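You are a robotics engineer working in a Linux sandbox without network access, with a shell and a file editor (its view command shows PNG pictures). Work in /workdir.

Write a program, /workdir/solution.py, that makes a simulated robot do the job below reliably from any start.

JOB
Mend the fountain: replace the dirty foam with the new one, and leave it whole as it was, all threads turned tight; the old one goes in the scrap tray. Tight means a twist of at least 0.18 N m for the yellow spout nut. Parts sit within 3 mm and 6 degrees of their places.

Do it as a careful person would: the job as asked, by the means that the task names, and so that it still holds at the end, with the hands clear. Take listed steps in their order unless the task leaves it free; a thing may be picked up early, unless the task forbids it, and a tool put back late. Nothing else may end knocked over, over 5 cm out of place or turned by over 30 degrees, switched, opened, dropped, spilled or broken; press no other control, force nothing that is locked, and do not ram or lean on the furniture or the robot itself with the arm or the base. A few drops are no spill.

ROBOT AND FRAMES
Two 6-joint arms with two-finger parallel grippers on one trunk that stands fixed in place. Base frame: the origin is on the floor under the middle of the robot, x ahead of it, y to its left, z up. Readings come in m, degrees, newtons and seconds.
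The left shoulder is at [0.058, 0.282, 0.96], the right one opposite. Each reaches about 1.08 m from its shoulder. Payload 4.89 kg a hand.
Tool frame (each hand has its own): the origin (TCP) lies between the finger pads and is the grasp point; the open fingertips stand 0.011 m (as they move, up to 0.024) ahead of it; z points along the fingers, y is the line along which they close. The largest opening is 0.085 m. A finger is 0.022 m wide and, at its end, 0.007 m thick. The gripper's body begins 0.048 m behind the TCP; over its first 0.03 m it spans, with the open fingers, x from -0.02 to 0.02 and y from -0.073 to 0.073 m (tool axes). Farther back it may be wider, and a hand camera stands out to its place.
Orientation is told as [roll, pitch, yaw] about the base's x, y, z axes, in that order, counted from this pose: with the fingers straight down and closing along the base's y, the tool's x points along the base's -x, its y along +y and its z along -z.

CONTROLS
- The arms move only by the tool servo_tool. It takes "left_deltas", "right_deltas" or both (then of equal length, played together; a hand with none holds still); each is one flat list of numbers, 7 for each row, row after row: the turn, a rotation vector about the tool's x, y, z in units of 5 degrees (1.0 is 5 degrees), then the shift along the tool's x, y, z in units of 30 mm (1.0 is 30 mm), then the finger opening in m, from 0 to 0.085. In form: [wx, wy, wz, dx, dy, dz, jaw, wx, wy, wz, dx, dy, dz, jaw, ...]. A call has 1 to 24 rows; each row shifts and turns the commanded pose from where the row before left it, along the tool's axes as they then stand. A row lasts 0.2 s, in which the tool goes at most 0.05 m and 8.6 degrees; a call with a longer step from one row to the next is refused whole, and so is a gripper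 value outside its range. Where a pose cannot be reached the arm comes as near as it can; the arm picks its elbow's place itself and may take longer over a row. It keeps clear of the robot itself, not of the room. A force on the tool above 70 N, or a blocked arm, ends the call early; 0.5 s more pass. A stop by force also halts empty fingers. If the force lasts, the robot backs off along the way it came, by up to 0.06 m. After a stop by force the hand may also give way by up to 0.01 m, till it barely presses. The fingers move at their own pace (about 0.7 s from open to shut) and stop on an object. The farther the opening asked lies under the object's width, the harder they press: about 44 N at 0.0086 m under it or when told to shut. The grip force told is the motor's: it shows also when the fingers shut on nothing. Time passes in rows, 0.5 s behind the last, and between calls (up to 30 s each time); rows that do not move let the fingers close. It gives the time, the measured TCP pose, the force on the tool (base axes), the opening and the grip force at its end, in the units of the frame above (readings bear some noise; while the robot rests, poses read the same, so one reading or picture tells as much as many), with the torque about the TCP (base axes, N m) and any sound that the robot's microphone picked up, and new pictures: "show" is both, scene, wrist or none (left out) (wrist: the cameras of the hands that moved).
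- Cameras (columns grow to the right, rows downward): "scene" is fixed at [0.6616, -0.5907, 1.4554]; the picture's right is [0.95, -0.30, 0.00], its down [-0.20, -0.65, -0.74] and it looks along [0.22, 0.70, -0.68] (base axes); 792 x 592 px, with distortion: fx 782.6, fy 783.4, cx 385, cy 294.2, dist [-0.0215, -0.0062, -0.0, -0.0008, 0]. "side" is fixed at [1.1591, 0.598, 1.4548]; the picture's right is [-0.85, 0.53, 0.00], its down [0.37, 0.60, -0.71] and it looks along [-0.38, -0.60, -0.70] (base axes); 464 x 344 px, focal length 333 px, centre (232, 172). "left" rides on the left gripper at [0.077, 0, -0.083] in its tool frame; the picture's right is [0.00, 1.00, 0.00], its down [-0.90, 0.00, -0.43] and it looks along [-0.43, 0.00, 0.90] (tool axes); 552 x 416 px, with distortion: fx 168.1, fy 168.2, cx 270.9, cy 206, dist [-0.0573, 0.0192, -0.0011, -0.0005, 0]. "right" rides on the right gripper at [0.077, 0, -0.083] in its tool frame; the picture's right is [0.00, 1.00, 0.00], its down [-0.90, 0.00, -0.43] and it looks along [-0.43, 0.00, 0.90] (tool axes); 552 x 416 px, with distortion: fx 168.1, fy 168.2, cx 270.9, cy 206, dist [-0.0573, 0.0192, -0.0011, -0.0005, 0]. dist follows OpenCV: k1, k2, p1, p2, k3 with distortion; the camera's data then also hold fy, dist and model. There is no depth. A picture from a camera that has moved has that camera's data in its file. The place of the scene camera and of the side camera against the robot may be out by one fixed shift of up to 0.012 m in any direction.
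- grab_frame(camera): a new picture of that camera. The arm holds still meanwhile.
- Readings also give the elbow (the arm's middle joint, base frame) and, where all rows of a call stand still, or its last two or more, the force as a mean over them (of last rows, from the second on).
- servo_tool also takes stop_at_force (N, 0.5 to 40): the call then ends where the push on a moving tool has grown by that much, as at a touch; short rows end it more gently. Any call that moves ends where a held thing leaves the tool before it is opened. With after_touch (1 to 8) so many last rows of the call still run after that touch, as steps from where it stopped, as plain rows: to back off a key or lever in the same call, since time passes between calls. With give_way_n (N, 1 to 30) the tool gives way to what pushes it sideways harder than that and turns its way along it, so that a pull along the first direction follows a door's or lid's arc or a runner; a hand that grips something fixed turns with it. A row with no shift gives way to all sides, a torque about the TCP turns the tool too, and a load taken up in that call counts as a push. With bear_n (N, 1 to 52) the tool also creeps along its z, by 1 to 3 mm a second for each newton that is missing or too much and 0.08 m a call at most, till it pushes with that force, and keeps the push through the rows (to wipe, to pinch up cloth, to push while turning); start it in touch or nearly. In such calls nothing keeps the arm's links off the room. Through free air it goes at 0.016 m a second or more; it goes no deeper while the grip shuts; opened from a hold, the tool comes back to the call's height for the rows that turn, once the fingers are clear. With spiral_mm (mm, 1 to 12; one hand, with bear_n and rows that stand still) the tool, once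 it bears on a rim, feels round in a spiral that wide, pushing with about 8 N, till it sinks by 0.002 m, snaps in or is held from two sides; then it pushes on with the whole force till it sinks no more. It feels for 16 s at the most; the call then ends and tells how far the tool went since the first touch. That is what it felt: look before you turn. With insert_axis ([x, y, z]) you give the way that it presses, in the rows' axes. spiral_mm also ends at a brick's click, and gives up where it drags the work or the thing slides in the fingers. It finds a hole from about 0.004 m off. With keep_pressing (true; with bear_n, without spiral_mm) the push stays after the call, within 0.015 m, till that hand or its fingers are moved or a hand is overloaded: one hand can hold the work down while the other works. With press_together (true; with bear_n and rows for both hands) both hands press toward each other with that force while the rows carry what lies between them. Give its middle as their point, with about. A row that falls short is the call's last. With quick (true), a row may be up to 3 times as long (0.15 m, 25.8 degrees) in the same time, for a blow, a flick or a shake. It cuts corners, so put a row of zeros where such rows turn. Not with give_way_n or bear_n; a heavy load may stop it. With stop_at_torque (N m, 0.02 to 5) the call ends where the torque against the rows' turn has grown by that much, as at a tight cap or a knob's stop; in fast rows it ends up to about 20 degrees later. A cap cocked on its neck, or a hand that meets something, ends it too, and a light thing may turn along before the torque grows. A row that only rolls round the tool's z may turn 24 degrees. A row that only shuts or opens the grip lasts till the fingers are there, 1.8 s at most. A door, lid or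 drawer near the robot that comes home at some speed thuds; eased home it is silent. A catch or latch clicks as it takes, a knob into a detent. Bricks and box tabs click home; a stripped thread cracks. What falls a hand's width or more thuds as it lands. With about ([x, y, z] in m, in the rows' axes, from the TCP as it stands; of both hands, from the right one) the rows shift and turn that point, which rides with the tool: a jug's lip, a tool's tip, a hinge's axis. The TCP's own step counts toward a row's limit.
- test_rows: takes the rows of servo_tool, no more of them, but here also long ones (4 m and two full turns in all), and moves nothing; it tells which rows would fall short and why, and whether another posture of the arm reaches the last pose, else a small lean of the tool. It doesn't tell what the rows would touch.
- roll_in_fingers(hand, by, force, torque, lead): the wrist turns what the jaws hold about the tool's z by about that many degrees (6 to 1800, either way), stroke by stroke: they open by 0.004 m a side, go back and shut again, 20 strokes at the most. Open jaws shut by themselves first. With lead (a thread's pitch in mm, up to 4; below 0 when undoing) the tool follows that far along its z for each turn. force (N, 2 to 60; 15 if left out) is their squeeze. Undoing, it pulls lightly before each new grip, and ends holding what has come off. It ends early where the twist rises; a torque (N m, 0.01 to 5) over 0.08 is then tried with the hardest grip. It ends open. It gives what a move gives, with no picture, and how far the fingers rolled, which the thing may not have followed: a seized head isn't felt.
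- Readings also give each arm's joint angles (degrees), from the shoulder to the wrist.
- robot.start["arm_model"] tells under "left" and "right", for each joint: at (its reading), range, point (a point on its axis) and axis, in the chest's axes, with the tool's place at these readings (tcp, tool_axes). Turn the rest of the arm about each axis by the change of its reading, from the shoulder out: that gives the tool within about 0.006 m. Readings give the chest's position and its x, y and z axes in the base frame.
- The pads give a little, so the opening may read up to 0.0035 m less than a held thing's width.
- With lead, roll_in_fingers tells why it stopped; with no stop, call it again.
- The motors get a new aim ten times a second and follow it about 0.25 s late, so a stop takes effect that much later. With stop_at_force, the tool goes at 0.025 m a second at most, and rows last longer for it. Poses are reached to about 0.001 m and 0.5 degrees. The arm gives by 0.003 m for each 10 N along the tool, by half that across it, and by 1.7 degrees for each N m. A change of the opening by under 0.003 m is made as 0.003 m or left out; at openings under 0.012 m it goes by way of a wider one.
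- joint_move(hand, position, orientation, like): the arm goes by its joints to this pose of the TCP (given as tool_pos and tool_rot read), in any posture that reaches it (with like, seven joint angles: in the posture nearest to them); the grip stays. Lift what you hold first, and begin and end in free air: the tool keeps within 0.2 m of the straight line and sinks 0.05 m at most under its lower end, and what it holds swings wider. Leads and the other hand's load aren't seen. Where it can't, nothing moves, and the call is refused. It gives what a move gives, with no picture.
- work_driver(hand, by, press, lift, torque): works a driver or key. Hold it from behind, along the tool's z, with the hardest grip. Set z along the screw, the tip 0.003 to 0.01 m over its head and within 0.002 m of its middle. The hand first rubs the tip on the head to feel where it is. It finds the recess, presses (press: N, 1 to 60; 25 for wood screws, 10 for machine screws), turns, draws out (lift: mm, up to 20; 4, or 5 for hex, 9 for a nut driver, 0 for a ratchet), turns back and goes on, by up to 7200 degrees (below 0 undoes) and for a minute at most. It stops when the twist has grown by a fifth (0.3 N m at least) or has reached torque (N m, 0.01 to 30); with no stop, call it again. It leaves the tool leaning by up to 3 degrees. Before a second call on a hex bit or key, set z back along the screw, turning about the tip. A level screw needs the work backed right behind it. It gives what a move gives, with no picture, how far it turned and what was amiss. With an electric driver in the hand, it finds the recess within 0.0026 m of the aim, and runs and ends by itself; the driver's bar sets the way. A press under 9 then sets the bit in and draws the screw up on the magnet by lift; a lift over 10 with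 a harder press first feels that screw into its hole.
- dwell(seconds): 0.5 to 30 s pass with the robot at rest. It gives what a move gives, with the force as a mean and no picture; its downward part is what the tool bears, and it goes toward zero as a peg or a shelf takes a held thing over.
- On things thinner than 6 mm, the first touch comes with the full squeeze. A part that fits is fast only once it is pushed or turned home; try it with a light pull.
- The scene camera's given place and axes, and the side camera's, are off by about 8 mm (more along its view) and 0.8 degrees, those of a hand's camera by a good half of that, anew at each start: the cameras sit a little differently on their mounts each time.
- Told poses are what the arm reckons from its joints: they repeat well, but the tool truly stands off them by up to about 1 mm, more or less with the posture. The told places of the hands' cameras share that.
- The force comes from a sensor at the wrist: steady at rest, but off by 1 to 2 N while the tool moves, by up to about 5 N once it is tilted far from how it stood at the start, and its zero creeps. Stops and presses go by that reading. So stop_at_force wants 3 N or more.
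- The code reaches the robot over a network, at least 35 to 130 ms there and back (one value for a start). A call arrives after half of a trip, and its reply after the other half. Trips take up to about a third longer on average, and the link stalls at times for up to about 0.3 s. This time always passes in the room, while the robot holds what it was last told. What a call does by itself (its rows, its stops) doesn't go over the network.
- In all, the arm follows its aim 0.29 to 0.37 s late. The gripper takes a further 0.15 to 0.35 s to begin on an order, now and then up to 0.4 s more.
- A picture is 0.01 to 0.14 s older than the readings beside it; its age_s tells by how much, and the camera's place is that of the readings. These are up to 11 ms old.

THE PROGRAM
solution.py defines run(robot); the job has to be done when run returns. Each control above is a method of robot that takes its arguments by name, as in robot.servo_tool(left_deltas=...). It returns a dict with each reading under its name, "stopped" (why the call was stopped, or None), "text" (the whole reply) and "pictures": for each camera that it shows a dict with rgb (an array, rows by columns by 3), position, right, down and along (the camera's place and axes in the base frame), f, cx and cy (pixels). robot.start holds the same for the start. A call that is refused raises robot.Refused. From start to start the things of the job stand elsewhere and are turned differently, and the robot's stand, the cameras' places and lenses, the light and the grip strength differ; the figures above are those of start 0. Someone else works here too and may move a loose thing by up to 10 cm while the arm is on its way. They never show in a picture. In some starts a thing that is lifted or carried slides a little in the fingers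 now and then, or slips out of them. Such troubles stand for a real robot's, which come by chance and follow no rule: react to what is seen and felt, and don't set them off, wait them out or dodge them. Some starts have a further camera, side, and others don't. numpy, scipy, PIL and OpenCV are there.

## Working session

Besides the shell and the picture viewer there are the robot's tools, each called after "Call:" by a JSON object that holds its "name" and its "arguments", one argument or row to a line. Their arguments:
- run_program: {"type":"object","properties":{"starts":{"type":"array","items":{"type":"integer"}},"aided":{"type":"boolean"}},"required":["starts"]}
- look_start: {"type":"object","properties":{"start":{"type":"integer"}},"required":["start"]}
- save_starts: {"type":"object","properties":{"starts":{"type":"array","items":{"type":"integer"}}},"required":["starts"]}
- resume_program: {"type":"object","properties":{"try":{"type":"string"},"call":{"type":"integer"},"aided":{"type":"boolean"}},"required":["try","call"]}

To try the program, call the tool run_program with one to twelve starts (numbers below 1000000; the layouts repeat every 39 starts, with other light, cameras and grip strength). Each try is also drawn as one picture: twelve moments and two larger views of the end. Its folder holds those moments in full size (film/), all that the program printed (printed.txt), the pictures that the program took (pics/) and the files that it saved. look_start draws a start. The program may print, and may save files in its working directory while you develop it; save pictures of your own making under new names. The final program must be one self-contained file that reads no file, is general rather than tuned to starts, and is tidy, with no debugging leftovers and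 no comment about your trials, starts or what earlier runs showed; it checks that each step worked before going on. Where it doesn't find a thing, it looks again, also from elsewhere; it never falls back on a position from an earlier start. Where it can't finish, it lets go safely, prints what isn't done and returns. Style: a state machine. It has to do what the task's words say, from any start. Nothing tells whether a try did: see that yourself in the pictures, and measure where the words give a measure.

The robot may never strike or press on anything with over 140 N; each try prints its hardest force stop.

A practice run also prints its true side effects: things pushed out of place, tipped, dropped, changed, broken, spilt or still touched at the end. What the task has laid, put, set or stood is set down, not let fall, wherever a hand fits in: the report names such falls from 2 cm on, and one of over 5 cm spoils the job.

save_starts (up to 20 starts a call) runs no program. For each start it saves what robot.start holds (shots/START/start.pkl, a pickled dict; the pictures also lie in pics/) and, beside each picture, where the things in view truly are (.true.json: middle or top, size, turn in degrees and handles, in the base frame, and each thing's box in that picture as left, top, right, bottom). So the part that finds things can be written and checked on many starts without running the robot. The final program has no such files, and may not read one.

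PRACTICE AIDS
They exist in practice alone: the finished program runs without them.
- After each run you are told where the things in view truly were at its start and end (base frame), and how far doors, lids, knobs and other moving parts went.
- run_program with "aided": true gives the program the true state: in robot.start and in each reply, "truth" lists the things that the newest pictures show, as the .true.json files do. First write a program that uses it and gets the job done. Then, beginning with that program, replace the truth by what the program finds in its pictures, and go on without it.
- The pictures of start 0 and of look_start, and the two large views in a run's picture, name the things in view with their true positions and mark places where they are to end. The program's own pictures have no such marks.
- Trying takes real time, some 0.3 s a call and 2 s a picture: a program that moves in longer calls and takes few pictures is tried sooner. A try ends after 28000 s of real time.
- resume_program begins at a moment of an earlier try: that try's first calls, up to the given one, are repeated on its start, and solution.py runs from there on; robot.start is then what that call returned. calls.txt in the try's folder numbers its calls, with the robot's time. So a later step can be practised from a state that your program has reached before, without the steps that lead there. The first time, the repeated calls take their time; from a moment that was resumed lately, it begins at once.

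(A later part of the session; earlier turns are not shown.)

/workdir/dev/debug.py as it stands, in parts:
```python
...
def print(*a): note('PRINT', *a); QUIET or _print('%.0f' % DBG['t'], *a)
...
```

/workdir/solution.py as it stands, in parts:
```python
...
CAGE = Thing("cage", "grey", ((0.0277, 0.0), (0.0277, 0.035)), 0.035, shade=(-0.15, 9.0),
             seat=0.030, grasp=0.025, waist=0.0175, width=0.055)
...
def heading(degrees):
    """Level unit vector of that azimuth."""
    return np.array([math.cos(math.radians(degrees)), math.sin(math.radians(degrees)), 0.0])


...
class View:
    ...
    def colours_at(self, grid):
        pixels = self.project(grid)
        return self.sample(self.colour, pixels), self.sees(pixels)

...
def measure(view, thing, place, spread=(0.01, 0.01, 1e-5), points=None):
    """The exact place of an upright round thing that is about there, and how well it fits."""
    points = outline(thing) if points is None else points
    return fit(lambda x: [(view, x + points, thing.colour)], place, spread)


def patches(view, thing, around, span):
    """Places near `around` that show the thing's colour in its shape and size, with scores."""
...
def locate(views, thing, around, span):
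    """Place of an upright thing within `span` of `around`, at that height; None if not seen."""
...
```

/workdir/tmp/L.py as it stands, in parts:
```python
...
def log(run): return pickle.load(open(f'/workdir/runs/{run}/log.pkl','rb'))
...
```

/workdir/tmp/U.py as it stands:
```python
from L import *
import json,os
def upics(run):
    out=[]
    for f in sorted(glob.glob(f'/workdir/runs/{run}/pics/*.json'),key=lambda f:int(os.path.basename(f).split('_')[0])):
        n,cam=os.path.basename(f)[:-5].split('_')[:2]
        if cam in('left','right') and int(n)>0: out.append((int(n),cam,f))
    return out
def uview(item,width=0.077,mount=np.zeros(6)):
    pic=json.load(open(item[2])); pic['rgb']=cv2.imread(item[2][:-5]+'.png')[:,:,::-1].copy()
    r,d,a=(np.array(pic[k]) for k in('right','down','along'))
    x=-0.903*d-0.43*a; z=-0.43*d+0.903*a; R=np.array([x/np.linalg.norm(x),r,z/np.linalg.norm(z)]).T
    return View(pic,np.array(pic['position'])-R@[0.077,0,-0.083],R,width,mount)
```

```bash
cd /workdir; cat dev/p/3_arm.py
```

```text
# ------------------------------------------------------------------------- arms

FINGERS_DOWN = np.diag([-1.0, 1.0, -1.0])
CARRY = TABLE + PIPE_TOP + 0.022    # height at which a part's foot clears everything
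MAX_STRETCH = 0.80                  # from the shoulder to the wrist
LEANS = (-35, 55)                   # between these the hand keeps off the table
WAIST = 0.014 * UP                  # a part's waist in a grip from the side, in the tool frame
MAX_ROLL = 162.0                    # of the last joint; a full stroke is nine flats of the nut


def tool_axes(yaw, lean):
    """A positive lean takes the wrist towards the azimuth `yaw` and the camera over the fingers."""
    return Rotation.from_euler("ZY", [yaw, lean], degrees=True).as_matrix() @ FINGERS_DOWN


def grasp_point(part):
    """The foot of a well held part, in the tool frame."""
    return tool_axes(0, part.lean).T @ (-part.grasp * UP) + 0.008 * UP


class Arm:
    """One arm. Its moves are given for `point`, a point that rides with the tool."""

    def __init__(self, robot, side):
        self.robot, self.side = robot, side
        self.sign = 1 if side == "left" else -1
        self.base = np.add(robot.start["chest position"], [0.06, 0.42 * self.sign, 0.0])
        self.mount = np.zeros(6)
        self.point = np.zeros(3)
        self.load = None
        self.level = 0.0    # the lean at which the load is to be set down
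        self.jaw = 0.085
        self.yaw = 0.0
        self.read(robot.start)
        self.sync()

    def read(self, reply):
        self.pos = np.array(reply[self.side + "_tool_pos"])
        self.angles = reply[self.side + "_tool_rot"]
        self.rot = Rotation.from_euler("xyz", self.angles, degrees=True).as_matrix() @ FINGERS_DOWN
        self.width = reply[self.side + "_width"]
        self.squeeze = reply[self.side + "_finger_force"]
        self.force = np.array(reply[self.side + "_wrist_force"])
        self.twist = reply[self.side + "_ft_torque"][2]
        self.stopped = reply["stopped"]

    def sync(self):
        """Take the measured pose for the commanded one."""
        self.aim, self.axes = self.pos.copy(), self.rot
        self.yaw += (self.angles[2] - self.yaw + 180) % 360 - 180
        self.lean = self.angles[1]

    @property
    def place(self):
        """Where `point` is."""
        return self.pos + self.rot @ self.point

    @property
    def goal(self):
        """Where `point` was told to be."""
        return self.aim + self.axes @ self.point

    def pose(self, x, y, z, yaw, lean):
        """The TCP's pose that puts `point` at a place."""
        axes = tool_axes(yaw, lean)
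        return np.array([x, y, z]) - axes @ self.point, axes

    def posture(self, pos, axes):
        """For a TCP pose: the arm's stretch, its azimuth and the wrist's joints."""
        along = axes[:, 2]
        wrist = pos - 0.242 * along
        out = wrist - self.base
        azimuth = math.degrees(math.atan2(out[1], out[0])
                               + self.sign * math.asin(0.134 / max(gap(wrist, self.base), 0.134)))
        across = heading(azimuth + 90)
        link = np.cross(along, across)
        bend = wrist - 0.1 * link / np.linalg.norm(link)
        stretch = math.hypot((bend - self.base) @ heading(azimuth), bend[2] - self.base[2])
        return stretch, azimuth, [wrist] + [bend + self.sign * d * across for d in (0, 0.065, 0.13)]

    def azimuth(self, place):
        """The yaw at which the last joint is in the middle of its range over a place."""
        return self.posture(place, FINGERS_DOWN)[1]

    def within_reach(self, place, lean):
        """The place nearest to a given one that the hand reaches at a lean, whatever its yaw."""
        ahead = self.azimuth(place)
        stretch = self.posture(place, tool_axes(ahead + 180, lean))[0]
        return place - heading(ahead) * max(stretch - MAX_STRETCH + 0.04, 0)

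    def body(self, pos, axes, opening):
        """Spheres (x, y, z, radius) that cover the hand and the wrist."""
        tip, half = fingertip(opening), opening / 2
        spheres = [(0, 0, -0.08, 0.034), (0, 0, -0.105, 0.04), (0, 0, -0.13, 0.045),
                   (0, 0, -0.18, 0.045), (0.082, 0, -0.092, 0.022), (0.05, 0, -0.1, 0.02),
                   (-0.045, 0, -0.09, 0.02), (-0.045, 0, -0.12, 0.02)]
        for s in (-1, 1):
            spheres += [(x, s * (half + 0.004), tip - 0.005, 0.007) for x in (-0.006, 0.006)]
            spheres += [(0, s * (half + 0.004), tip - 0.024, 0.012),
                        (0, s * (half + 0.018), tip - 0.045, 0.016),
                        (0, s * 0.028, -0.07, 0.022), (0, s * 0.055, -0.07, 0.022)]
        return np.array([[*(pos + axes @ sphere[:3]), sphere[3]] for sphere in spheres]
                        + [[*joint, 0.06] for joint in self.posture(pos, axes)[2]])

    def send(self, poses, **options):
        rows, aim, axes = [], self.aim, self.axes
        for pos, rot in poses:
            turn = np.degrees(Rotation.from_matrix(axes.T @ rot).as_rotvec())
            shift = np.round(axes.T @ (pos - aim), 4)   # rows count in tenths of a millimetre
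            rows += np.round([*turn / 5, *shift / 0.03, self.jaw], 6).tolist()
            aim, axes = aim + axes @ shift, rot
        self.read(self.robot.servo_tool(**{self.side + "_deltas": rows}, **options))
        self.aim, self.axes = poses[-1]

    def follow(self, end, step, turn, stop):
        """Send the rows of a straight line to `end`: x, y and z of `point`, yaw and lean."""
        start = np.array([*self.goal, self.yaw, self.lean])
        change = np.abs(end - start)
        if change[[0, 1, 4]].max() > 1e-6 or np.abs(self.point[:2]).max() > 1e-6:
            turn = min(turn, 8.0)   # only a pure roll may be quicker
        count = math.ceil(max(np.linalg.norm(change[:3]) / step, math.hypot(*change[3:]) / turn, 1))
        path = list(np.linspace(start, end, count + 1)) + ([] if stop else [end])
        if np.allclose(self.axes, tool_axes(self.yaw, self.lean)):
            del path[0]
        for first in range(0, len(path), 24):
            rows = path[first:first + 24]
            self.send([self.pose(*row) for row in rows], **stop)
            self.yaw, self.lean = rows[-1][3:]
            if self.stopped:
                return self.stopped
        return None

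    def move(self, place=None, yaw=None, lean=None, step=0.035, turn=8.0, **stop):
        """Move `point` in a straight line. Returns False if the given stop ended the move."""
        end = np.array([*(self.goal if place is None else place),
                        self.yaw if yaw is None else yaw, self.lean if lean is None else lean])
        for _ in range(6):
            why = self.follow(end, step, turn, stop)
            if not why:
                return True
            if stop and "left the tool" not in why:
                self.aim = np.array([*self.aim[:2], self.pos[2]])
                if "stop_at_torque" in stop:
                    self.yaw += (self.angles[2] - self.yaw + 180) % 360 - 180
                    self.axes = tool_axes(self.yaw, self.lean)
                return False
            self.sync()
            if "left the tool" not in why or (self.load and not self.holds(self.load)):
                break   # else the fingers still feel it, and the move goes on
        raise Setback(f"the {self.side} arm stopped: {why}")

    def go(self, place, yaw=None, lean=None):
        """Move through free air and make good what the arm is off by."""
        yaw, lean = self.yaw if yaw is None else yaw, self.lean if lean is None else lean
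        self.move(place, yaw, lean)
        askew = Rotation.from_matrix(self.rot.T @ self.axes).magnitude()
        if np.linalg.norm(self.place - place) > 0.0005 or askew > math.radians(0.4):
            self.sync()
            self.move(place, yaw, lean)
        if np.linalg.norm(self.place - place) > 0.005:
            self.sync()
            raise Setback(f"the {self.side} arm falls short")

    def rise(self):
        if self.goal[2] < CARRY - 0.002:
            self.move([*self.goal[:2], CARRY], step=0.02)

    def hover(self, place, yaw=None, lean=None):
        """Go over a place, above all that stands on the table."""
        self.rise()
        over = np.array([*place[:2], max(place[2], CARRY)])
        yaw, lean = self.yaw if yaw is None else yaw, self.lean if lean is None else lean
        way = np.linspace([*self.goal, self.yaw, self.lean], [*over, yaw, lean], 12)
        stretch = [self.posture(*self.pose(*p))[0] for p in way]
        swings = abs(yaw - self.yaw) > 200 and max(abs(self.lean), abs(lean)) > 5
        if swings or max(stretch) > max(stretch[0], stretch[-1], MAX_STRETCH):
            # A leaning wrist would swing out of reach: turn it upright, nearer to the shoulder.
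            out = self.goal - self.base
            near = self.base + out * min(1.0, 0.7 / gap(self.goal, self.base))
            self.move([*near[:2], CARRY + 0.05], lean=0.0)
            self.move(yaw=yaw)
        self.go(over, yaw, lean)

    def feel(self, height, gently=False):
        """Go straight up or down to a height. Returns False if something is in the way."""
        return self.move([*self.goal[:2], height], step=0.002 if gently else 0.005,
                         stop_at_force=3.5 if gently else 5.0)

    def ease(self, free_force):
        """Give way to a push from the side; `free_force` is what the wrist reads without one."""
        push = (self.force - free_force) * (1 - UP)
        if np.linalg.norm(push) > 1.0:
            self.move(self.goal + np.clip(0.0002 * push, -0.001, 0.001))

    def grip(self, opening):
        """Set the fingers, and wait until they are there or press on something."""
        self.jaw = opening
        for _ in range(4):
            self.send([(self.aim, self.axes)])
            if self.stopped:
                self.sync()
            elif abs(self.width - opening) < 0.0025 or self.squeeze > 15:
                break

    def pause(self):
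        """Stand still for new readings."""
        self.read(self.robot.dwell(seconds=0.5))
        return self

    def holds(self, part):
        """Whether something like that part is between the fingers."""
        if part is None:
            return False
        if part.soft and self.squeeze <= 0.4:   # foam presses so lightly that this bears a check
            self.pause()
        return self.squeeze > 0.4 if part.soft else self.width > self.jaw + 0.003

    def look(self):
        picture = self.robot.grab_frame(camera=self.side)["pictures"][self.side]
        return View(picture, self.pos, self.rot, self.width, self.mount)

    def rest(self):
        """Draw the empty hand back, out of the other's way."""
        self.rise()
        self.point = np.zeros(3)
        self.move([0.45, 0.5 * self.sign, 1.05], 0.0, 0.0)
```

```bash
cd /workdir; sed -n 1,420p dev/p/4_job.py
```

```text
# ---------------------------------------------------------------------- the job

SURVEY_POSTS = [(0.78, 0.2, 1.08), (0.72, 0.36, 1.08), (0.70, 0.14, 1.15), (0.84, 0.3, 1.12)]
MIDDLE = np.array([0.85, 0.1, TABLE])
SEARCH_POSTS = [np.array([0.8, y, TABLE]) for y in (0.45, -0.25, 0.1)]
NUDGES = ([0.001 * heading(a) for a in (0, 120, 240, 60, 180, 300)]
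          + [0.002 * heading(a) for a in range(20, 1100, 135)] + [np.zeros(3)])
GAP, RESCUE_GAP = 0.022, 0.014      # how much wider than a part the fingers open
STROKE = PITCH * MAX_ROLL / 180     # how far the nut travels in one stroke
BEAR = 0.004                        # aiming this much lower pushes so that the bowl cannot turn
MAX_SETBACKS = 30


@dataclass
class Grip:
    """A way to take a stray part."""
    arm: Arm
    yaw: float
    lean: float
    width: float    # of the part between the fingers
    level: float    # the lean at which it is set down
    tilt: float     # of the part then, towards the hand's yaw


class Job:
    """The state machine, and what it knows of the table."""

    def __init__(self, robot):
        self.robot = robot
        self.arms = [Arm(robot, "left"), Arm(robot, "right")]
        self.main = self.arm = self.arms[0]
        self.posts = itertools.cycle(SURVEY_POSTS)
        self.far_views = {}
        self.map = None
        self.places = {}            # of the bowl, the tray and the parts that are off the pipe
        self.stack = list(WORN)     # the parts on the pipe, from the bottom up
        self.part = None            # the part being worked on
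        self.take_anew = False      # whether the part in hand has to be set down and taken again
        self.retakes = Counter()    # how often that has happened to each part
        self.stray = None           # waist and axis of a part that has to be rescued
        self.tilt = 0.0             # of the part that was last rescued, towards the hand's yaw
        self.tried = []             # the grips that have failed to rescue it
        self.scrapped = False
        self.tight = True

    def run(self):
        state, setbacks = self.survey, 0
        while state:
            try:
                state = state()
            except (Setback, self.robot.Refused) as setback:
                print(f"{state.__name__}: {setback}")
                setbacks += 1
                if state == self.give_up:
                    return
                state = getattr(setback, "then", None) or self.take_stock
                if setbacks >= MAX_SETBACKS:
                    state = self.give_up

    # States

    def survey(self):
        """Find the fountain, the new foam and the tray, from as many posts as it takes."""
        self.far_views = {arm: [] for arm in self.arms}
        for _ in SURVEY_POSTS:
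            x, y, z = next(self.posts)
            for arm in self.arms:
                arm.rise()
                arm.point = np.zeros(3)
                arm.move([x, y * arm.sign, z], 0.0, 0.0)
            for arm in self.arms:
                self.far_views[arm].append(arm.look())
            views = sum(self.far_views.values(), [])
            self.places = {thing: locate(views, thing, MIDDLE, 0.5)
                           for thing in (BOWL, NEW_FOAM, TRAY)}
            missing = [thing.name for thing, place in self.places.items() if place is None]
            if not missing:
                return self.calibrate
        print("Not found:", ", ".join(missing))
        return self.give_up

    def calibrate(self):
        """Look at the fountain from several sides, to learn its axis and the cameras' mounts."""
        above = self.places[BOWL] + 0.16 * UP
        self.main = self.arm = self.nearest_arm(above)
        main, helper = self.main, self.helper
        beside = helper.within_reach(above, 0.0)
        side_views = [self.look_from(helper, beside, roll) for roll in range(-120, 121, 60)]
        views = [self.look_from(main, above, 155, LEAN)]
        self.notice(views, BOWL, 0.15)
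        place = self.places[BOWL]
        views += [self.look_from(main, place, roll) for roll in (MAX_ROLL, 0, -MAX_ROLL)]
        place, mount, match = fit_fountain(views, place, main.mount, (0.01, 0.01, 0.001))
        if match < 0.6:
            raise Setback("the pictures of the fountain do not agree")
        self.places[BOWL], main.mount = place, mount
        side_views += self.far_views[helper]
        _, mount, match = fit_fountain(side_views, place, helper.mount, (1e-4, 1e-4, 1e-4))
        if match > 0.5:
            helper.mount = mount
        far_views = [view.set_mount(arm.mount) for arm in self.arms for view in self.far_views[arm]]
        for thing in (NEW_FOAM, TRAY):
            self.notice(far_views, thing, 0.05)
        self.map = TableMap([view.set_mount(main.mount) for view in views] + far_views, self.places)
        return self.decide

    def decide(self):
        """Choose the next part: strip down to the dirty foam, scrap it, build up again."""
        if self.stack != MENDED[:len(self.stack)]:
            self.part = self.stack[-1]
            return self.unscrew if self.part is NUT else self.pick
        if not self.scrapped:
            self.part = OLD_FOAM
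            return self.pick
        if self.stack != MENDED:
            self.part = MENDED[len(self.stack)]
            return self.pick
        self.part = NUT
        return self.finish if self.tight else self.screw

    def unscrew(self):
        """Turn the nut, stroke by stroke, until it lifts off."""
        arm = self.use(self.main)
        middle = arm.azimuth(self.places[BOWL])
        self.approach(middle - MAX_ROLL)
        self.tight = False
        for stroke in range(16):
            self.close_fingers()
            turned = arm.goal + STROKE * UP
            if stroke == 0:
                arm.move(arm.goal - BEAR * UP)
            arm.move(turned, middle + MAX_ROLL, turn=22)
            before = arm.force[2]
            if arm.feel(turned[2] + 0.004, gently=True) and before - arm.force[2] < 2.5:
                return self.lift
            arm.move(turned)
            self.roll_back(middle - MAX_ROLL)
        raise Setback("the nut does not come off")

    def pick(self):
        """Take the part with the arm that suits it."""
        part = self.part
        able = [self.main] if part in self.stack else self.able_arms(self.places[part])
        if not able:
            raise Setback(f"the {part.name} stands out of the way", then=self.search)
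        if part is OLD_FOAM:
            able.sort(key=lambda arm: arm not in self.able_arms(self.places[TRAY]))
        self.use(able[0])
        self.approach()
        self.close_fingers()
        return self.lift

    def lift(self):
        """Lift the gripped part clear and see how it sits in the fingers."""
        arm, part = self.arm, self.part
        arm.load, arm.level, self.tilt = part, part.lean, 0.0
        if part in self.stack:
            self.stack.remove(part)
            self.draw_out(CARRY)
        arm.rise()
        self.check_hold(arm.look())
        return self.deliver

    def deliver(self):
        """Choose where the part in hand goes."""
        if self.part is OLD_FOAM:
            able = self.able_arms(self.places[TRAY])
            if not able:
                raise Setback("no hand can get at the tray", then=self.give_up)
            return self.scrap if self.arm in able and not self.take_anew else self.park
        due = self.scrapped and self.stack + [self.part] == MENDED[:len(self.stack) + 1]
        return self.mount if due and self.arm is self.main and not self.take_anew else self.park

    def park(self):
        """Stand the part on a free spot where the arm that needs it next can take it."""
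        part = self.part
        if part is OLD_FOAM:
            taker = self.nearest_arm(self.places[TRAY])
            side = math.copysign(0.2, self.places[TRAY][1] - self.places[BOWL][1])
        else:
            taker, side = self.main, 0.2 * self.main.sign
        self.set_down(self.free_spot([0.78, self.places[BOWL][1] + side], taker))
        if self.take_anew:
            self.retakes[part] += 1
            raise Setback(f"the {part.name} has to be taken anew", then=self.search)
        self.find_again(self.arm.look(), part)
        return self.decide

    def scrap(self):
        """Stand the dirty foam in the middle of the tray."""
        arm = self.arm
        yaw = self.best_yaw(arm, self.places[TRAY])
        self.watch(TRAY, yaw, aside=0.11)
        if self.take_anew or arm not in self.able_arms(self.places[TRAY]):
            return self.deliver
        self.set_down(self.places[TRAY] + 0.004 * UP)
        self.check_scrapped(arm.look())
        return self.decide

    def mount(self):
        """Thread the part onto the pipe and lower it to its seat."""
        arm, part = self.arm, self.part
        if part is NUT:
            yaw = arm.azimuth(self.places[BOWL]) + MAX_ROLL
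        else:
            yaw = self.fountain_yaw()
        self.watch(BOWL, yaw, aside=0.12 if part is DISH else 0.0)
        if self.take_anew:
            return self.deliver
        seat = self.seat(part) + UP * (THREAD if part is NUT else 0.0)
        arm.hover(seat)
        if not self.thread_on(seat):
            self.take_anew = True
            raise Setback(f"the {part.name} does not go down the pipe")
        self.stack.append(part)
        self.places.pop(part, None)
        if part is NUT:
            return self.screw
        self.let_go()
        self.check_seated(arm.look(), 0.003)
        arm.rise()
        return self.decide

    def screw(self):
        """Run the nut down its thread, stroke by stroke, until it meets resistance."""
        arm = self.use(self.main)
        middle = arm.azimuth(self.places[BOWL])
        if not arm.load:
            self.approach(middle + MAX_ROLL)
            self.close_fingers()
        arm.load = None
        for stroke in range(10):
            push = UP * (BEAR if stroke else 0.001)     # lightly until the thread has caught
            lower = max(arm.goal[2] - STROKE, self.seat(NUT)[2])
            turned = np.array([*arm.goal[:2], lower])
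            arm.move(arm.goal - push)
            if not arm.move(turned - push, middle - MAX_ROLL, turn=5, stop_at_torque=0.13):
                return self.tighten
            arm.move(turned)
            self.roll_back(middle + MAX_ROLL)
            self.close_fingers()
        raise Setback("the nut does not run home", then=self.unscrew)

    def tighten(self):
        """Turn the nut on in small steps, feeling its twist, and see that it is right down."""
        arm = self.arm
        middle = arm.azimuth(self.places[BOWL])
        self.roll_back(arm.yaw + FLAT * round((middle - arm.yaw) / FLAT))
        slack = np.mean([arm.pause().twist for _ in range(3)])
        self.close_fingers()
        arm.move(arm.goal - BEAR * UP)
        twist, readings = 0.0, [0.0, 0.0]
        while twist < TIGHT and len(readings) < 40:
            arm.move(yaw=arm.yaw - 2)
            readings.append(arm.twist - slack)
            twist = np.mean(readings[-3:])
        arm.move(arm.goal + BEAR * UP)
        self.let_go()
        place, match = measure(arm.look(), NUT, self.seat(NUT), (1e-4, 1e-4, 0.01))
        arm.rise()
        if twist < TIGHT:
            raise Setback("the nut is not tight yet", then=self.screw)
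        if match < 0.5 or place[2] > self.seat(NUT)[2] + 0.002:
            raise Setback("the nut has jammed on its thread", then=self.unscrew)
        print(f"The spout nut is turned tight to {twist:.2f} N m.")
        self.tight = True
        return self.decide

    def finish(self):
        self.arm.rest()
        print("The fountain is whole, and the dirty foam is in the tray.")

    def take_stock(self):
        """After a setback: get the hand clear, and find out where the part is."""
        arm = self.arm
        if self.map is None:
            return self.survey
        if arm.load:
            arm.rise()
            try:
                self.check_hold(arm.look())
                return self.deliver
            except Setback:
                self.take_anew = True
            if arm.holds(arm.load):
                return self.deliver
        self.let_go()
        arm.rise()
        return self.search

    def search(self):
        """Look for the part on the pipe and on the table, from one post after another."""
        part = self.part
        if part in self.stack:
            self.stack.remove(part)
        self.places.pop(part, None)
        top = -tool_axes(self.arm.yaw, self.tilt)[:, 2]
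        posts = [self.arm.place, self.places[BOWL]] + SEARCH_POSTS
        for _ in range(8):
            post = posts.pop(0)
            posts.append(post)
            views = self.look_round(post)
            if locate(views[:1], part, self.seat(part), 0.005) is not None:
                self.stack.append(part)
                return self.decide
            self.stray = find_stray(self.without_lookalikes(views), part, self.map.room > 0, top)
            if self.stray and gap(self.stray[0], post) < 0.07:
                return self.judge
            if self.stray:
                posts.insert(0, self.stray[0])
        print(f"search: the {part.name} is nowhere to be seen")
        return self.give_up

    def judge(self):
        """Go on with the part that was found, if it stands where a hand can take it as usual."""
        part = self.part
        waist, axis = self.stray
        place = np.array([*waist[:2], self.places[BOWL][2]])
        upright = axis[2] > (0.85 if part is NUT else 0.65)     # the others are raised by any tilt
        if part is OLD_FOAM and gap(place, self.places[TRAY]) < 0.035:
            self.scrapped = True
        elif not upright or waist[2] - part.waist > place[2] + 0.007:
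            raise Setback(f"the {part.name} does not stand on the table", then=self.rescue)
        elif not self.able_arms(place):
            raise Setback(f"the usual grip cannot get at the {part.name}", then=self.rescue)
        self.places[part] = place
        return self.decide

    def rescue(self):
        """Take a stray part by its waist, to be set down upright or, failing that, on its side."""
        part = self.part
        waist, axis = self.stray
        grip = self.rescue_grip(waist, axis)
        self.tried.append(grip)
        arm = self.use(grip.arm)
        high = np.array([*waist[:2], CARRY + part.radius + 0.02])
        arm.rise()
        arm.point, arm.jaw = WAIST, part.width + RESCUE_GAP
        arm.hover(high, grip.yaw, grip.lean)
        if not arm.feel(waist[2]):
            if arm.place[2] > waist[2] + 0.012:
                raise Setback(f"something is in the way to the {part.name}")
            arm.move(arm.goal + 0.002 * UP)
        arm.grip(grip.width - 0.009)
        if not arm.holds(part):
            raise Setback(f"the fingers have missed the {part.name}")
        arm.load, arm.level, self.tilt, self.take_anew = part, grip.level, grip.tilt, True
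        self.draw_out(high[2])
        self.tried.clear()
        under = part.waist if grip.tilt == 0 else part.radius
        arm.point = WAIST - tool_axes(0, arm.level).T @ UP * under
        return self.park

    def give_up(self):
        """Say what is left undone, put down what is held and draw back."""
        undone = [f"the {part.name} is not in place" for part in MENDED if part not in self.stack]
        undone += ["the dirty foam is not in the tray"] * (not self.scrapped)
        undone += ["the spout nut is not tight"] * (not self.tight)
        print("Not done:", "; ".join(undone))
        if self.arm.holds(self.arm.load):
            self.take_anew = True
            self.set_down(self.free_spot(self.arm.place))
        self.let_go()
        self.arm.rest()

    # Steps that the states share

    @property
    def helper(self):
        return self.arms[self.arms[0] is self.main]

    def nearest_arm(self, place):
        return min(self.arms, key=lambda arm: arm.posture(place, FINGERS_DOWN)[0])

    def use(self, arm):
        if arm is not self.arm:
            self.arm.rest()
            self.arm = arm
        return arm

    def seat(self, part):
        return self.places[BOWL] + UP * part.seat

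    def notice(self, views, thing, span, beyond=0.0):
        """Update a thing's place if the pictures happen to show it elsewhere within a span."""
        place = locate(views, thing, self.places[thing], span)
        if place is not None and gap(place, self.places[thing]) > beyond:
            self.places[thing] = place

    def find_again(self, view, thing):
        """Update a thing's place from a picture; returns how far that has changed."""
        before = self.places[thing]
        place = locate([view], thing, before, 0.13)
        if place is None:
            raise Setback(f"the {thing.name} is not where it was")
        self.places[thing] = place
        return gap(place, before)

    def watch(self, thing, yaw, aside=0.0):
        """Hover at a thing, `aside` short of it, until a picture shows it where it is thought."""
        arm = self.arm
        for _ in range(4):
            arm.hover(self.places[thing] + aside * heading(yaw), yaw, self.part.lean)
            view = arm.look()
            if arm.load:
                view = view.without(self.check_hold(view))
            if self.find_again(view, thing) < 0.012:
                return view
        raise Setback(f"the {thing.name} does not stay in place")

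    def look_from(self, arm, place, roll, lean=0.0):
        """A picture from over a place, with the last joint rolled so far from its middle."""
        self.use(arm).point = grasp_point(NUT)
        arm.hover(place, arm.azimuth(place) + roll * arm.sign, lean)
        return arm.look()

    def look_round(self, place):
        """Views of a place from above and from two sides; they also check the bowl and the tray."""
        near_main = self.main.posture(place, FINGERS_DOWN)[0] < MAX_STRETCH + 0.1
        arm = self.use(self.main if near_main else self.nearest_arm(place))
```

```bash
cd /workdir; sed -n 421,900p dev/p/4_job.py
```

```text
        height = CARRY + self.part.radius
        if arm.goal[2] < height:
            arm.move([*arm.goal[:2], height])
        arm.point, arm.jaw = grasp_point(CAGE), 0.085
        ahead = arm.azimuth(place)
        place = np.array([*arm.within_reach(place, LEAN)[:2], height])
        views = []
        for shift in (0, 0.14 * heading(ahead + 120), 0.14 * heading(ahead - 120)):
            arm.hover(place + shift, ahead + 155 * arm.sign, LEAN)
            views.append(arm.look())
        for thing in (BOWL, TRAY):
            self.notice(views[:1], thing, 0.15, beyond=0.01)
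        return views

    def without_lookalikes(self, views):
        """The views with the known things that have the part's colour masked out."""
        known = {**self.places, **{thing: self.seat(thing) for thing in (PUMP, PIPE, *self.stack)}}
        for thing, place in known.items():
            if thing.colour == self.part.colour:
                points = place + outline(thing) * [thing.corners, thing.corners, 1.0]
                views = [view.without(points) for view in views]
        return views

    def approach(self, yaw=None):
        """Bring the open fingers round the part."""
        arm, part = self.arm, self.part
        arm.rise()
        arm.point = grasp_point(part)
        arm.jaw = part.width + GAP
        self.take_anew = False
        if part in self.stack:
            view = self.watch(BOWL, self.fountain_yaw() if yaw is None else yaw)
            place = self.seat(part)
            seen = locate([view], part, place, 0.005)
            if seen is None:
                raise Setback(f"the {part.name} is not on the pipe")
            if part is NUT and not self.tight:
                place = measure(view, NUT, place, (1e-4, 1e-4, 0.01))[0]
            arm.hover(place)
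        else:
            before = self.places[part]
            self.watch(part, self.best_yaw(arm, before))
            if gap(before, self.places[part]) > 0.02:
                raise Setback(f"the {part.name} has been moved", then=self.decide)
            arm.move(self.places[part] + 0.045 * UP)
            if self.find_again(arm.look(), part) > 0.008:
                raise Setback(f"the {part.name} has been moved", then=self.decide)
            place = self.places[part]
            arm.go(place + 0.04 * UP)
        if not arm.feel(place[2]):
            raise Setback(f"something is in the way to the {part.name}")

    def close_fingers(self):
        arm, part = self.arm, self.part
        if part.soft:
            free_force = arm.force
            # Squeezed any narrower, the foam's bore would clamp the pipe.
            for opening in (0.0375, 0.0385, 0.0395):
                arm.grip(part.width + 0.002)
                arm.grip(opening)
                if arm.width > 0.0365:
                    break
            arm.ease(free_force)
        else:
            arm.grip(part.width - 0.009)
        if not arm.holds(part) or arm.width > part.width + 0.004:
            raise Setback(f"the fingers have missed the {part.name}")

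    def draw_out(self, height):
        """Lift the part in hand slowly, and not against any force."""
        if not self.arm.move([*self.arm.goal[:2], height], step=0.005, stop_at_force=12):
            raise Setback(f"the {self.part.name} does not come up freely")

    def let_go(self):
        arm = self.arm
        arm.load = None
        if self.part:
            arm.grip(max(arm.jaw, self.part.width + (0.012 if self.part.soft else 0.016)))

    def roll_back(self, yaw):
        """Let go of the nut and roll the open hand round its axis for the next stroke."""
        arm = self.arm
        axis = arm.goal
        self.let_go()
        arm.point = np.array([0.0, 0.0, arm.point[2]])
        if gap(arm.goal, axis) > 1e-6:
            arm.move(axis)
        arm.move(yaw=yaw, turn=23)

    def check_hold(self, view):
        """Measure where the part sits in the fingers; returns points that cover it."""
        arm, part = self.arm, self.part
        points = outline(part)
        if part.soft:
            across = arm.rot[:, 1]
            points -= np.outer(points @ across, across) * (1 - arm.width / part.width)
        place, match = measure(view, part, arm.place, (0.01, 0.01, 0.01), points)
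        if match < 0.5:
            raise Setback(f"the {part.name} is not in the fingers as it was")
        if abs(place[2] - arm.place[2]) < 0.0035:
            place, _ = measure(view, part, [*place[:2], arm.place[2]], points=points)
        arm.point = arm.rot.T @ (place - arm.pos)
        leeway = 0.005 + 0.002 * self.retakes[part]     # a slide that recurs is the camera's error
        self.take_anew |= np.linalg.norm(arm.point - grasp_point(part)) > leeway
        return place + points

    def set_down(self, spot):
        """Lower the part until it stands on the spot, let go and rise."""
        arm, part = self.arm, self.part
        arm.hover(spot, self.best_yaw(arm, spot, held=True), arm.level)
        if not self.take_anew:
            self.check_hold(arm.look())
        arm.move(spot + UP * (0.07 if self.take_anew else 0.04))
        arm.feel(spot[2] + 0.006)
        arm.feel(spot[2] - (0.001 if part.soft else 0.004), gently=True)
        self.let_go()
        self.places[part] = np.array([*spot[:2], self.places[BOWL][2]])
        arm.rise()

    def thread_on(self, seat):
        """Lower the part along the pipe, feeling round where it catches; True once it is down."""
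        arm, part = self.arm, self.part
        table = self.places[BOWL][2]
        bore = part.height - 0.003 if part is CAGE else 0.0
        shoulder = table + SHOULDER - 0.005 - bore
        end = seat[2] - (0.001 if part.soft else 0.003)
        stages = [(table + PIPE_TOP + 0.004 - bore, False), (shoulder, True),
                  (seat[2] + 0.006, False), (end, True)]
        free_force = arm.force
        for nudge in NUDGES:
            for height, gently in stages:
                height = max(height, end)
                if height < arm.goal[2] - 1e-4 and not arm.feel(height, gently):
                    break
                if height == shoulder:
                    arm.ease(free_force)
            if arm.place[2] < seat[2] + 0.004:
                return True
            if arm.place[2] < shoulder + 0.001:
                arm.ease(free_force)
            else:
                arm.move(arm.goal + 0.0025 * UP)
                arm.move([*(seat + nudge)[:2], arm.goal[2]])
        return False

    def check_seated(self, view, tolerance):
        seat = self.seat(self.part)
        place, match = measure(view, self.part, seat, (0.01, 0.01, 0.01))
        if match < 0.35 or np.linalg.norm(place - seat) > tolerance + 0.002:
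            raise Setback(f"the {self.part.name} is not on its seat")

    def check_scrapped(self, view):
        self.scrapped = locate([view], OLD_FOAM, self.places[TRAY] + 0.004 * UP, 0.035) is not None
        if not self.scrapped:
            raise Setback("the dirty foam is not in the tray")

    # Planning

    def fountain_yaw(self):
        return self.main.azimuth(self.places[BOWL]) + 155 * self.main.sign

    def obstacles(self, place):
        """Upright tubes (x, y, inner radius, outer radius, top) for the hand to keep off."""
        axis = self.places[BOWL][:2]
        tubes = [(*axis, 0.072, BOWL.radius, 0.025), (*axis, 0.082, BOWL.radius, BOWL.height)]
        for thing in (PUMP, PIPE, *self.stack):
            radius, rim = max(thing.rims)
            tubes += [(*axis, -1, radius, thing.seat + rim),
                      (*axis, -1, thing.width / 2, thing.seat + thing.height)]
        for thing, at in self.places.items():
            if thing not in (BOWL, self.part) and not (thing is TRAY and gap(at, place) < 0.04):
                tubes.append((*at[:2], -1, thing.radius * thing.corners, thing.height))
        return np.array(tubes) + [0, 0, 0, 0, TABLE]

    def room(self, arm, pos, yaw, lean, tubes, spare, reserve=0.0):
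        """Room of the open hand at a pose, to the things and to the leaflet; -1 if out of reach."""
        axes = tool_axes(yaw, lean)
        stretch, azimuth, _ = max((arm.posture(p, axes) for p in (pos, pos + UP * (CARRY - TABLE))),
                                  key=lambda posture: posture[0])
        if stretch > MAX_STRETCH - reserve or abs(yaw - azimuth) > MAX_ROLL + 5:
            return -1.0, -1.0
        x, y, z, radius = arm.body(pos, axes, self.part.width + spare).T[:, :, None]
        out = np.hypot(x - tubes[:, 0], y - tubes[:, 1])
        beside = np.maximum(np.maximum(out - tubes[:, 3], tubes[:, 2] - out), 0)
        walls = self.map.walls
        return ((np.hypot(beside, np.maximum(z - tubes[:, 4], 0)) - radius).min(),
                (np.hypot(x - walls[:, 0], y - walls[:, 1]) - radius).min(initial=1.0))

    def best_yaw(self, arm, place, margin=0.0, held=False):
        """The best yaw at a place for the usual grip, or for the present one; or None."""
        lean, point = (arm.level, arm.point) if held else (self.part.lean, grasp_point(self.part))
        tubes = self.obstacles(place)
        best, best_room = None, -1.0
        for roll in (155, 140, 125, 110, 95, 80, -155, -140, -125, -110, -95, -80):
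            yaw = arm.azimuth(place) + roll * arm.sign
            pos = place - tool_axes(yaw, lean) @ point
            room = self.room(arm, pos, yaw, lean, tubes, GAP, margin)
            if room[0] >= margin and min(*room, 0.012) > best_room + 0.002:
                best, best_room = yaw, min(*room, 0.012)
        return best

    def able_arms(self, place):
        """The arms that can bring the usual grip to a place, the main one first."""
        return [arm for arm in (self.main, self.helper) if self.best_yaw(arm, place) is not None]

    def rescue_grips(self, arm, waist, axis):
        """The ways in which an arm may take a stray part, each with how awkward it is."""
        part, middle = self.part, arm.azimuth(waist)
        along = math.degrees(math.atan2(axis[1], axis[0]))
        levels = (-LEAN, LEAN) if part is DISH else LEANS
        for off, lean in itertools.product(range(0, 360, 15), range(LEANS[0], LEANS[1] + 1, 5)):
            yaw = middle + (along + off - middle + 180) % 360 - 180
            tilt = math.degrees(math.atan2(axis @ heading(yaw), axis[2]))
            askew = abs(axis @ heading(yaw + 90))
            if askew < 0.3:
                for end in (0.0, math.copysign(90, tilt)):
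                    level = float(np.clip(lean - tilt + end, *levels))
                    left = abs(tilt - end - lean + level)   # it settles by so much when let go
                    if left < 35 and not (part is DISH and end):
                        yield (Grip(arm, yaw, lean, part.width, level, end),
                               askew + left / 100 + abs(end) / 200)
            elif part is not DISH:      # the fingers can only move it
                width = part.width * math.sqrt(1 - askew ** 2) + part.height * askew
                yield Grip(arm, yaw, lean, min(width, part.width), lean, tilt), 1.2 - 0.2 * askew

    def rescue_grip(self, waist, axis):
        """The best way to take a stray part, shunning those that have failed."""
        tubes = self.obstacles(waist)
        best, best_merit = None, -math.inf
        for arm in self.arms:
            for grip, awkward in self.rescue_grips(arm, waist, axis):
                pos = waist - tool_axes(grip.yaw, grip.lean) @ WAIST
                room, wall = self.room(arm, pos, grip.yaw, grip.lean, tubes, RESCUE_GAP)
                room = min(room, wall + 0.015, 0.006)
                failed = sum(abs(grip.yaw - old.yaw) + abs(grip.lean - old.lean) < 30
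                             for old in self.tried)
                merit = (room / 0.006 - awkward - failed + 0.15 * (arm is self.main)
                         - (abs(grip.lean - 10) + abs(grip.level - 10)) / 400)
                if room > -0.012 and failed < 2 and merit > best_merit:
                    best, best_merit = grip, merit
        if best is None:
            raise Setback(f"no hand can get at the {self.part.name}", then=self.give_up)
        return best

    def free_spot(self, near, taker=None):
        """The bare spot nearest to `near` at which the part can be set down and taken again."""
        for elbow_room in (0.04, 0.02, 0.005):
            own = max(self.part.radius, 0.045) + elbow_room
            spots = self.map.spots(own)
            if self.tilt:   # the hand may have to come at a lying part from beyond it
                spots = spots[spots[:, 0] < 0.8]
            for x, y, _, radius, _ in self.obstacles(np.zeros(3)):
                spots = spots[np.hypot(spots[:, 0] - x, spots[:, 1] - y) > radius + own]
            for spot in sorted(spots, key=lambda spot: gap(spot, near))[:600]:
                if (self.best_yaw(self.arm, spot, elbow_room / 4, held=True) is not None
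                        and (not taker or self.best_yaw(taker, spot, elbow_room / 4) is not None)):
                    return np.array([*spot[:2], self.places[BOWL][2]])
        raise Setback(f"there is no room for the {self.part.name}")


def run(robot):
    Job(robot).run()
```

```bash
cd /workdir/tmp; cat > t7025.py <<'EOF'
from U import *
import solution as S
ps=upics('038_start7025')
print([(n,c) for n,c,f in ps][:60])
for n in (670,672):
    it=[p for p in ps if p[0]==n][0]
    v=uview(it)
    around=np.array([0.977,0.425,0.74])
    print(n,v.eye)
    col,seen=v.colours_at(np.array([[around+[0,0,0.035]+heading(a)*0.018 for a in range(0,360,45)]]))
    print(np.round(col[0],2))
    col,seen=v.colours_at(np.array([[around+heading(a)*0.06 for a in range(0,360,45)]]))
    print(np.round(col[0],2),seen)
    for place,score in patches(v,CAGE,around,0.13):
        free,match=measure(v,CAGE,place,(0.01,0.01,0.003))
        print(place,score,free,match)
    print('locate',locate([v],CAGE,around,0.13))
    print('measure',measure(v,CAGE,around))
EOF
python t7025.py
```

```text
[(4, 'left'), (5, 'right'), (9, 'right'), (12, 'right'), (14, 'right'), (17, 'right'), (19, 'right'), (23, 'left'), (26, 'left'), (29, 'left'), (33, 'left'), (37, 'left'), (95, 'left'), (99, 'left'), (106, 'left'), (110, 'left'), (118, 'left'), (121, 'left'), (128, 'left'), (131, 'left'), (138, 'left'), (142, 'left'), (148, 'left'), (153, 'left'), (161, 'left'), (164, 'left'), (171, 'left'), (174, 'left'), (187, 'left'), (189, 'left'), (191, 'left'), (197, 'left'), (201, 'left'), (203, 'left'), (210, 'left'), (214, 'left'), (222, 'left'), (228, 'left'), (230, 'left'), (234, 'left'), (236, 'left'), (243, 'left'), (246, 'left'), (249, 'left'), (252, 'left'), (255, 'left'), (261, 'left'), (263, 'left'),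 (266, 'left'), (270, 'left'), (272, 'left'), (278, 'left'), (281, 'left'), (284, 'left'), (287, 'left'), (289, 'left'), (294, 'left'), (297, 'left'), (300, 'left'), (304, 'left')]
670 [0.99 0.42 1.04]
[[0.1  0.16 0.51]
 [0.11 0.16 0.52]
 [0.11 0.16 0.52]
 [0.11 0.16 0.52]
 [0.11 0.17 0.52]
 [0.11 0.16 0.53]
 [0.11 0.16 0.52]
 [0.11 0.16 0.51]]
[[ 0.03  0.16  0.13]
 [ 0.08  0.09 -0.17]
 [ 0.    0.   -0.03]
 [-0.01 -0.    0.02]
 [-0.    0.02  0.08]
 [-0.    0.02  0.1 ]
 [ 0.    0.01  0.03]
 [ 0.    0.03 -0.17]] [[ True  True  True  True  True  True  True  True]]
[0.98 0.43 0.74] 0.8556722 [0.98 0.43 0.75] 1.0
[1.05 0.46 0.74] 0.3629012 [1.05 0.46 0.74] 0.28888888888888886
[1.06 0.27 0.74] 0.35415316 [1.06 0.26 0.72] 0.18888888888888888
locate [0.98 0.43 0.74]
measure (array([0.98, 0.43, 0.74]), np.float64(0.7555555555555555))
672 [0.99 0.42 0.93]
[[ 0.01 -0.03 -0.27]
 [ 0.01 -0.03 -0.3 ]
 [ 0.01 -0.02 -0.24]
 [-0.    0.   -0.04]
 [-0.01  0.01  0.03]
 [-0.01  0.   -0.02]
 [ 0.02 -0.02 -0.22]
 [ 0.01 -0.03 -0.28]]
[[-0.09  0.01 -0.51]
 [-0.02 -0.08 -0.92]
 [-0.11 -0.14 -0.52]
 [-0.11 -0.14 -0.45]
 [-0.11 -0.13 -0.38]
 [-0.1  -0.11 -0.33]
 [-0.11 -0.13 -0.45]
 [-0.11 -0.14 -0.67]] [[ True  True False  True  True  True  True  True]]
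locate None
measure (array([0.98, 0.42, 0.74]), 0.0)
```

```bash
cd /workdir/tmp; cat > thue.py <<'EOF'
from U import *
import sys
def raw(it):
    v=uview(it)
    red, green, blue = np.moveaxis(cv2.GaussianBlur(v.rgb, (0, 0), 0.7) + 4, -1, 0)
    c = np.log(np.stack([red / green, blue / green, (red + green + blue) / 3], -1))
    return (c-v.colour)[100,100], v
for run in sys.argv[1:]:
    ps=upics(run)
    for cam in ('left','right'):
        r=[(it[0],raw(it)[0]) for it in ps if it[1]==cam][:140]
        if not r: continue
        a=np.array([x for _,x in r])
        med=np.median(a,0)
        d=np.hypot(*(a-med)[:,:2].T)
        print(run,cam,len(r),'med',np.round(med,3),'hue dev p50/p90/max',np.round(np.percentile(d,[50,90,100]),3),'bright range',np.round([a[:,2].min()-med[2],a[:,2].max()-med[2]],2),[(n,np.round(x-med,2).tolist()) for (n,x),dd in zip(r,d) if dd>0.05][:5])
EOF
ls ../runs | grep ^038; for r in $(ls ../runs | grep ^038_start); do python thue.py $r & done; wait
```

```text
038_start6084
038_start7024
038_start7025
038_start7026
038_start7029
038_start7030
038_start7035
038_start7036
038_start7037
038_start7040
038_start7041
038_start7043
038_start7037 left 51 med [-0.08 -0.22  4.8 ] hue dev p50/p90/max [0.   0.   0.01] bright range [-0.14  0.18] []
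038_start7037 right 6 med [-0.09 -0.21  4.89] hue dev p50/p90/max [0.   0.   0.01] bright range [-0.08  0.09] []
038_start7041 left 50 med [-0.05 -0.23  4.89] hue dev p50/p90/max [0.   0.01 0.01] bright range [-0.23  0.14] []
038_start7041 right 12 med [-0.02 -0.25  5.03] hue dev p50/p90/max [0.   0.   0.01] bright range [-0.12  0.1 ] []
038_start7043 left 50 med [-0.11 -0.2   4.98] hue dev p50/p90/max [0.   0.   0.01] bright range [-0.17  0.17] []
038_start7043 right 12 med [-0.11 -0.19  4.91] hue dev p50/p90/max [0.   0.   0.01] bright range [-0.13  0.12] []
038_start7036 left 50 med [-0.08 -0.23  4.73] hue dev p50/p90/max [0.   0.01 0.01] bright range [-0.18  0.11] []
038_start7036 right 12 med [-0.06 -0.24  4.94] hue dev p50/p90/max [0.   0.   0.01] bright range [-0.12  0.13] []
038_start7024 left 50 med [-0.06 -0.25  5.1 ] hue dev p50/p90/max [0.01 0.01 0.01] bright range [-0.25  0.14] []
038_start7024 right 12 med [-0.04 -0.28  5.03] hue dev p50/p90/max [0.   0.01 0.01] bright range [-0.1   0.03] []
038_start7029 left 52 med [-0.13 -0.15  5.05] hue dev p50/p90/max [0.01 0.01 0.02] bright range [-0.19  0.12] []
038_start7029 right 12 med [-0.11 -0.17  4.93] hue dev p50/p90/max [0.   0.   0.01] bright range [-0.06  0.1 ] []
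038_start7040 left 50 med [-0.07 -0.25  4.92] hue dev p50/p90/max [0.   0.01 0.01] bright range [-0.21  0.16] []
038_start7040 right 12 med [-0.05 -0.26  4.87] hue dev p50/p90/max [0.   0.   0.01] bright range [-0.09  0.06] []
038_start7035 left 52 med [-0.06 -0.37  4.95] hue dev p50/p90/max [0.01 0.01 0.01] bright range [-0.16  0.18] []
038_start7035 right 12 med [-0.06 -0.28  4.98] hue dev p50/p90/max [0.   0.01 0.01] bright range [-0.13  0.06] []
038_start7026 left 54 med [-0.1  -0.18  4.85] hue dev p50/p90/max [0.   0.01 0.01] bright range [-0.21  0.15] []
038_start7026 right 12 med [-0.07 -0.21  4.89] hue dev p50/p90/max [0.   0.   0.01] bright range [-0.06  0.08] []
038_start6084 left 56 med [-0.04 -0.28  4.88] hue dev p50/p90/max [0.   0.01 0.01] bright range [-0.14  0.18] []
038_start6084 right 12 med [-0.08 -0.25  5.03] hue dev p50/p90/max [0.   0.01 0.01] bright range [-0.13  0.08] []
038_start7030 left 66 med [-0.05 -0.28  4.86] hue dev p50/p90/max [0.   0.01 0.01] bright range [-0.19  0.13] []
038_start7030 right 15 med [-0.08 -0.26  4.96] hue dev p50/p90/max [0.   0.   0.01] bright range [-0.11  0.09] []
038_start7025 left 140 med [-0.11 -0.21  4.94] hue dev p50/p90/max [0.   0.19 0.19] bright range [-0.2   0.48] [(236, [0.10999999940395355, 0.15000000596046448, 0.4300000071525574]), (255, [0.10999999940395355, 0.15000000596046448, 0.44999998807907104]), (272, [0.10999999940395355, 0.15000000596046448, 0.3700000047683716]), (289, [0.10999999940395355, 0.15000000596046448, 0.3499999940395355]), (306, [0.10999999940395355, 0.15000000596046448, 0.3700000047683716])]
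038_start7025 right 6 med [-0.07 -0.24  4.93] hue dev p50/p90/max [0.   0.   0.01] bright range [-0.07  0.05] []
```

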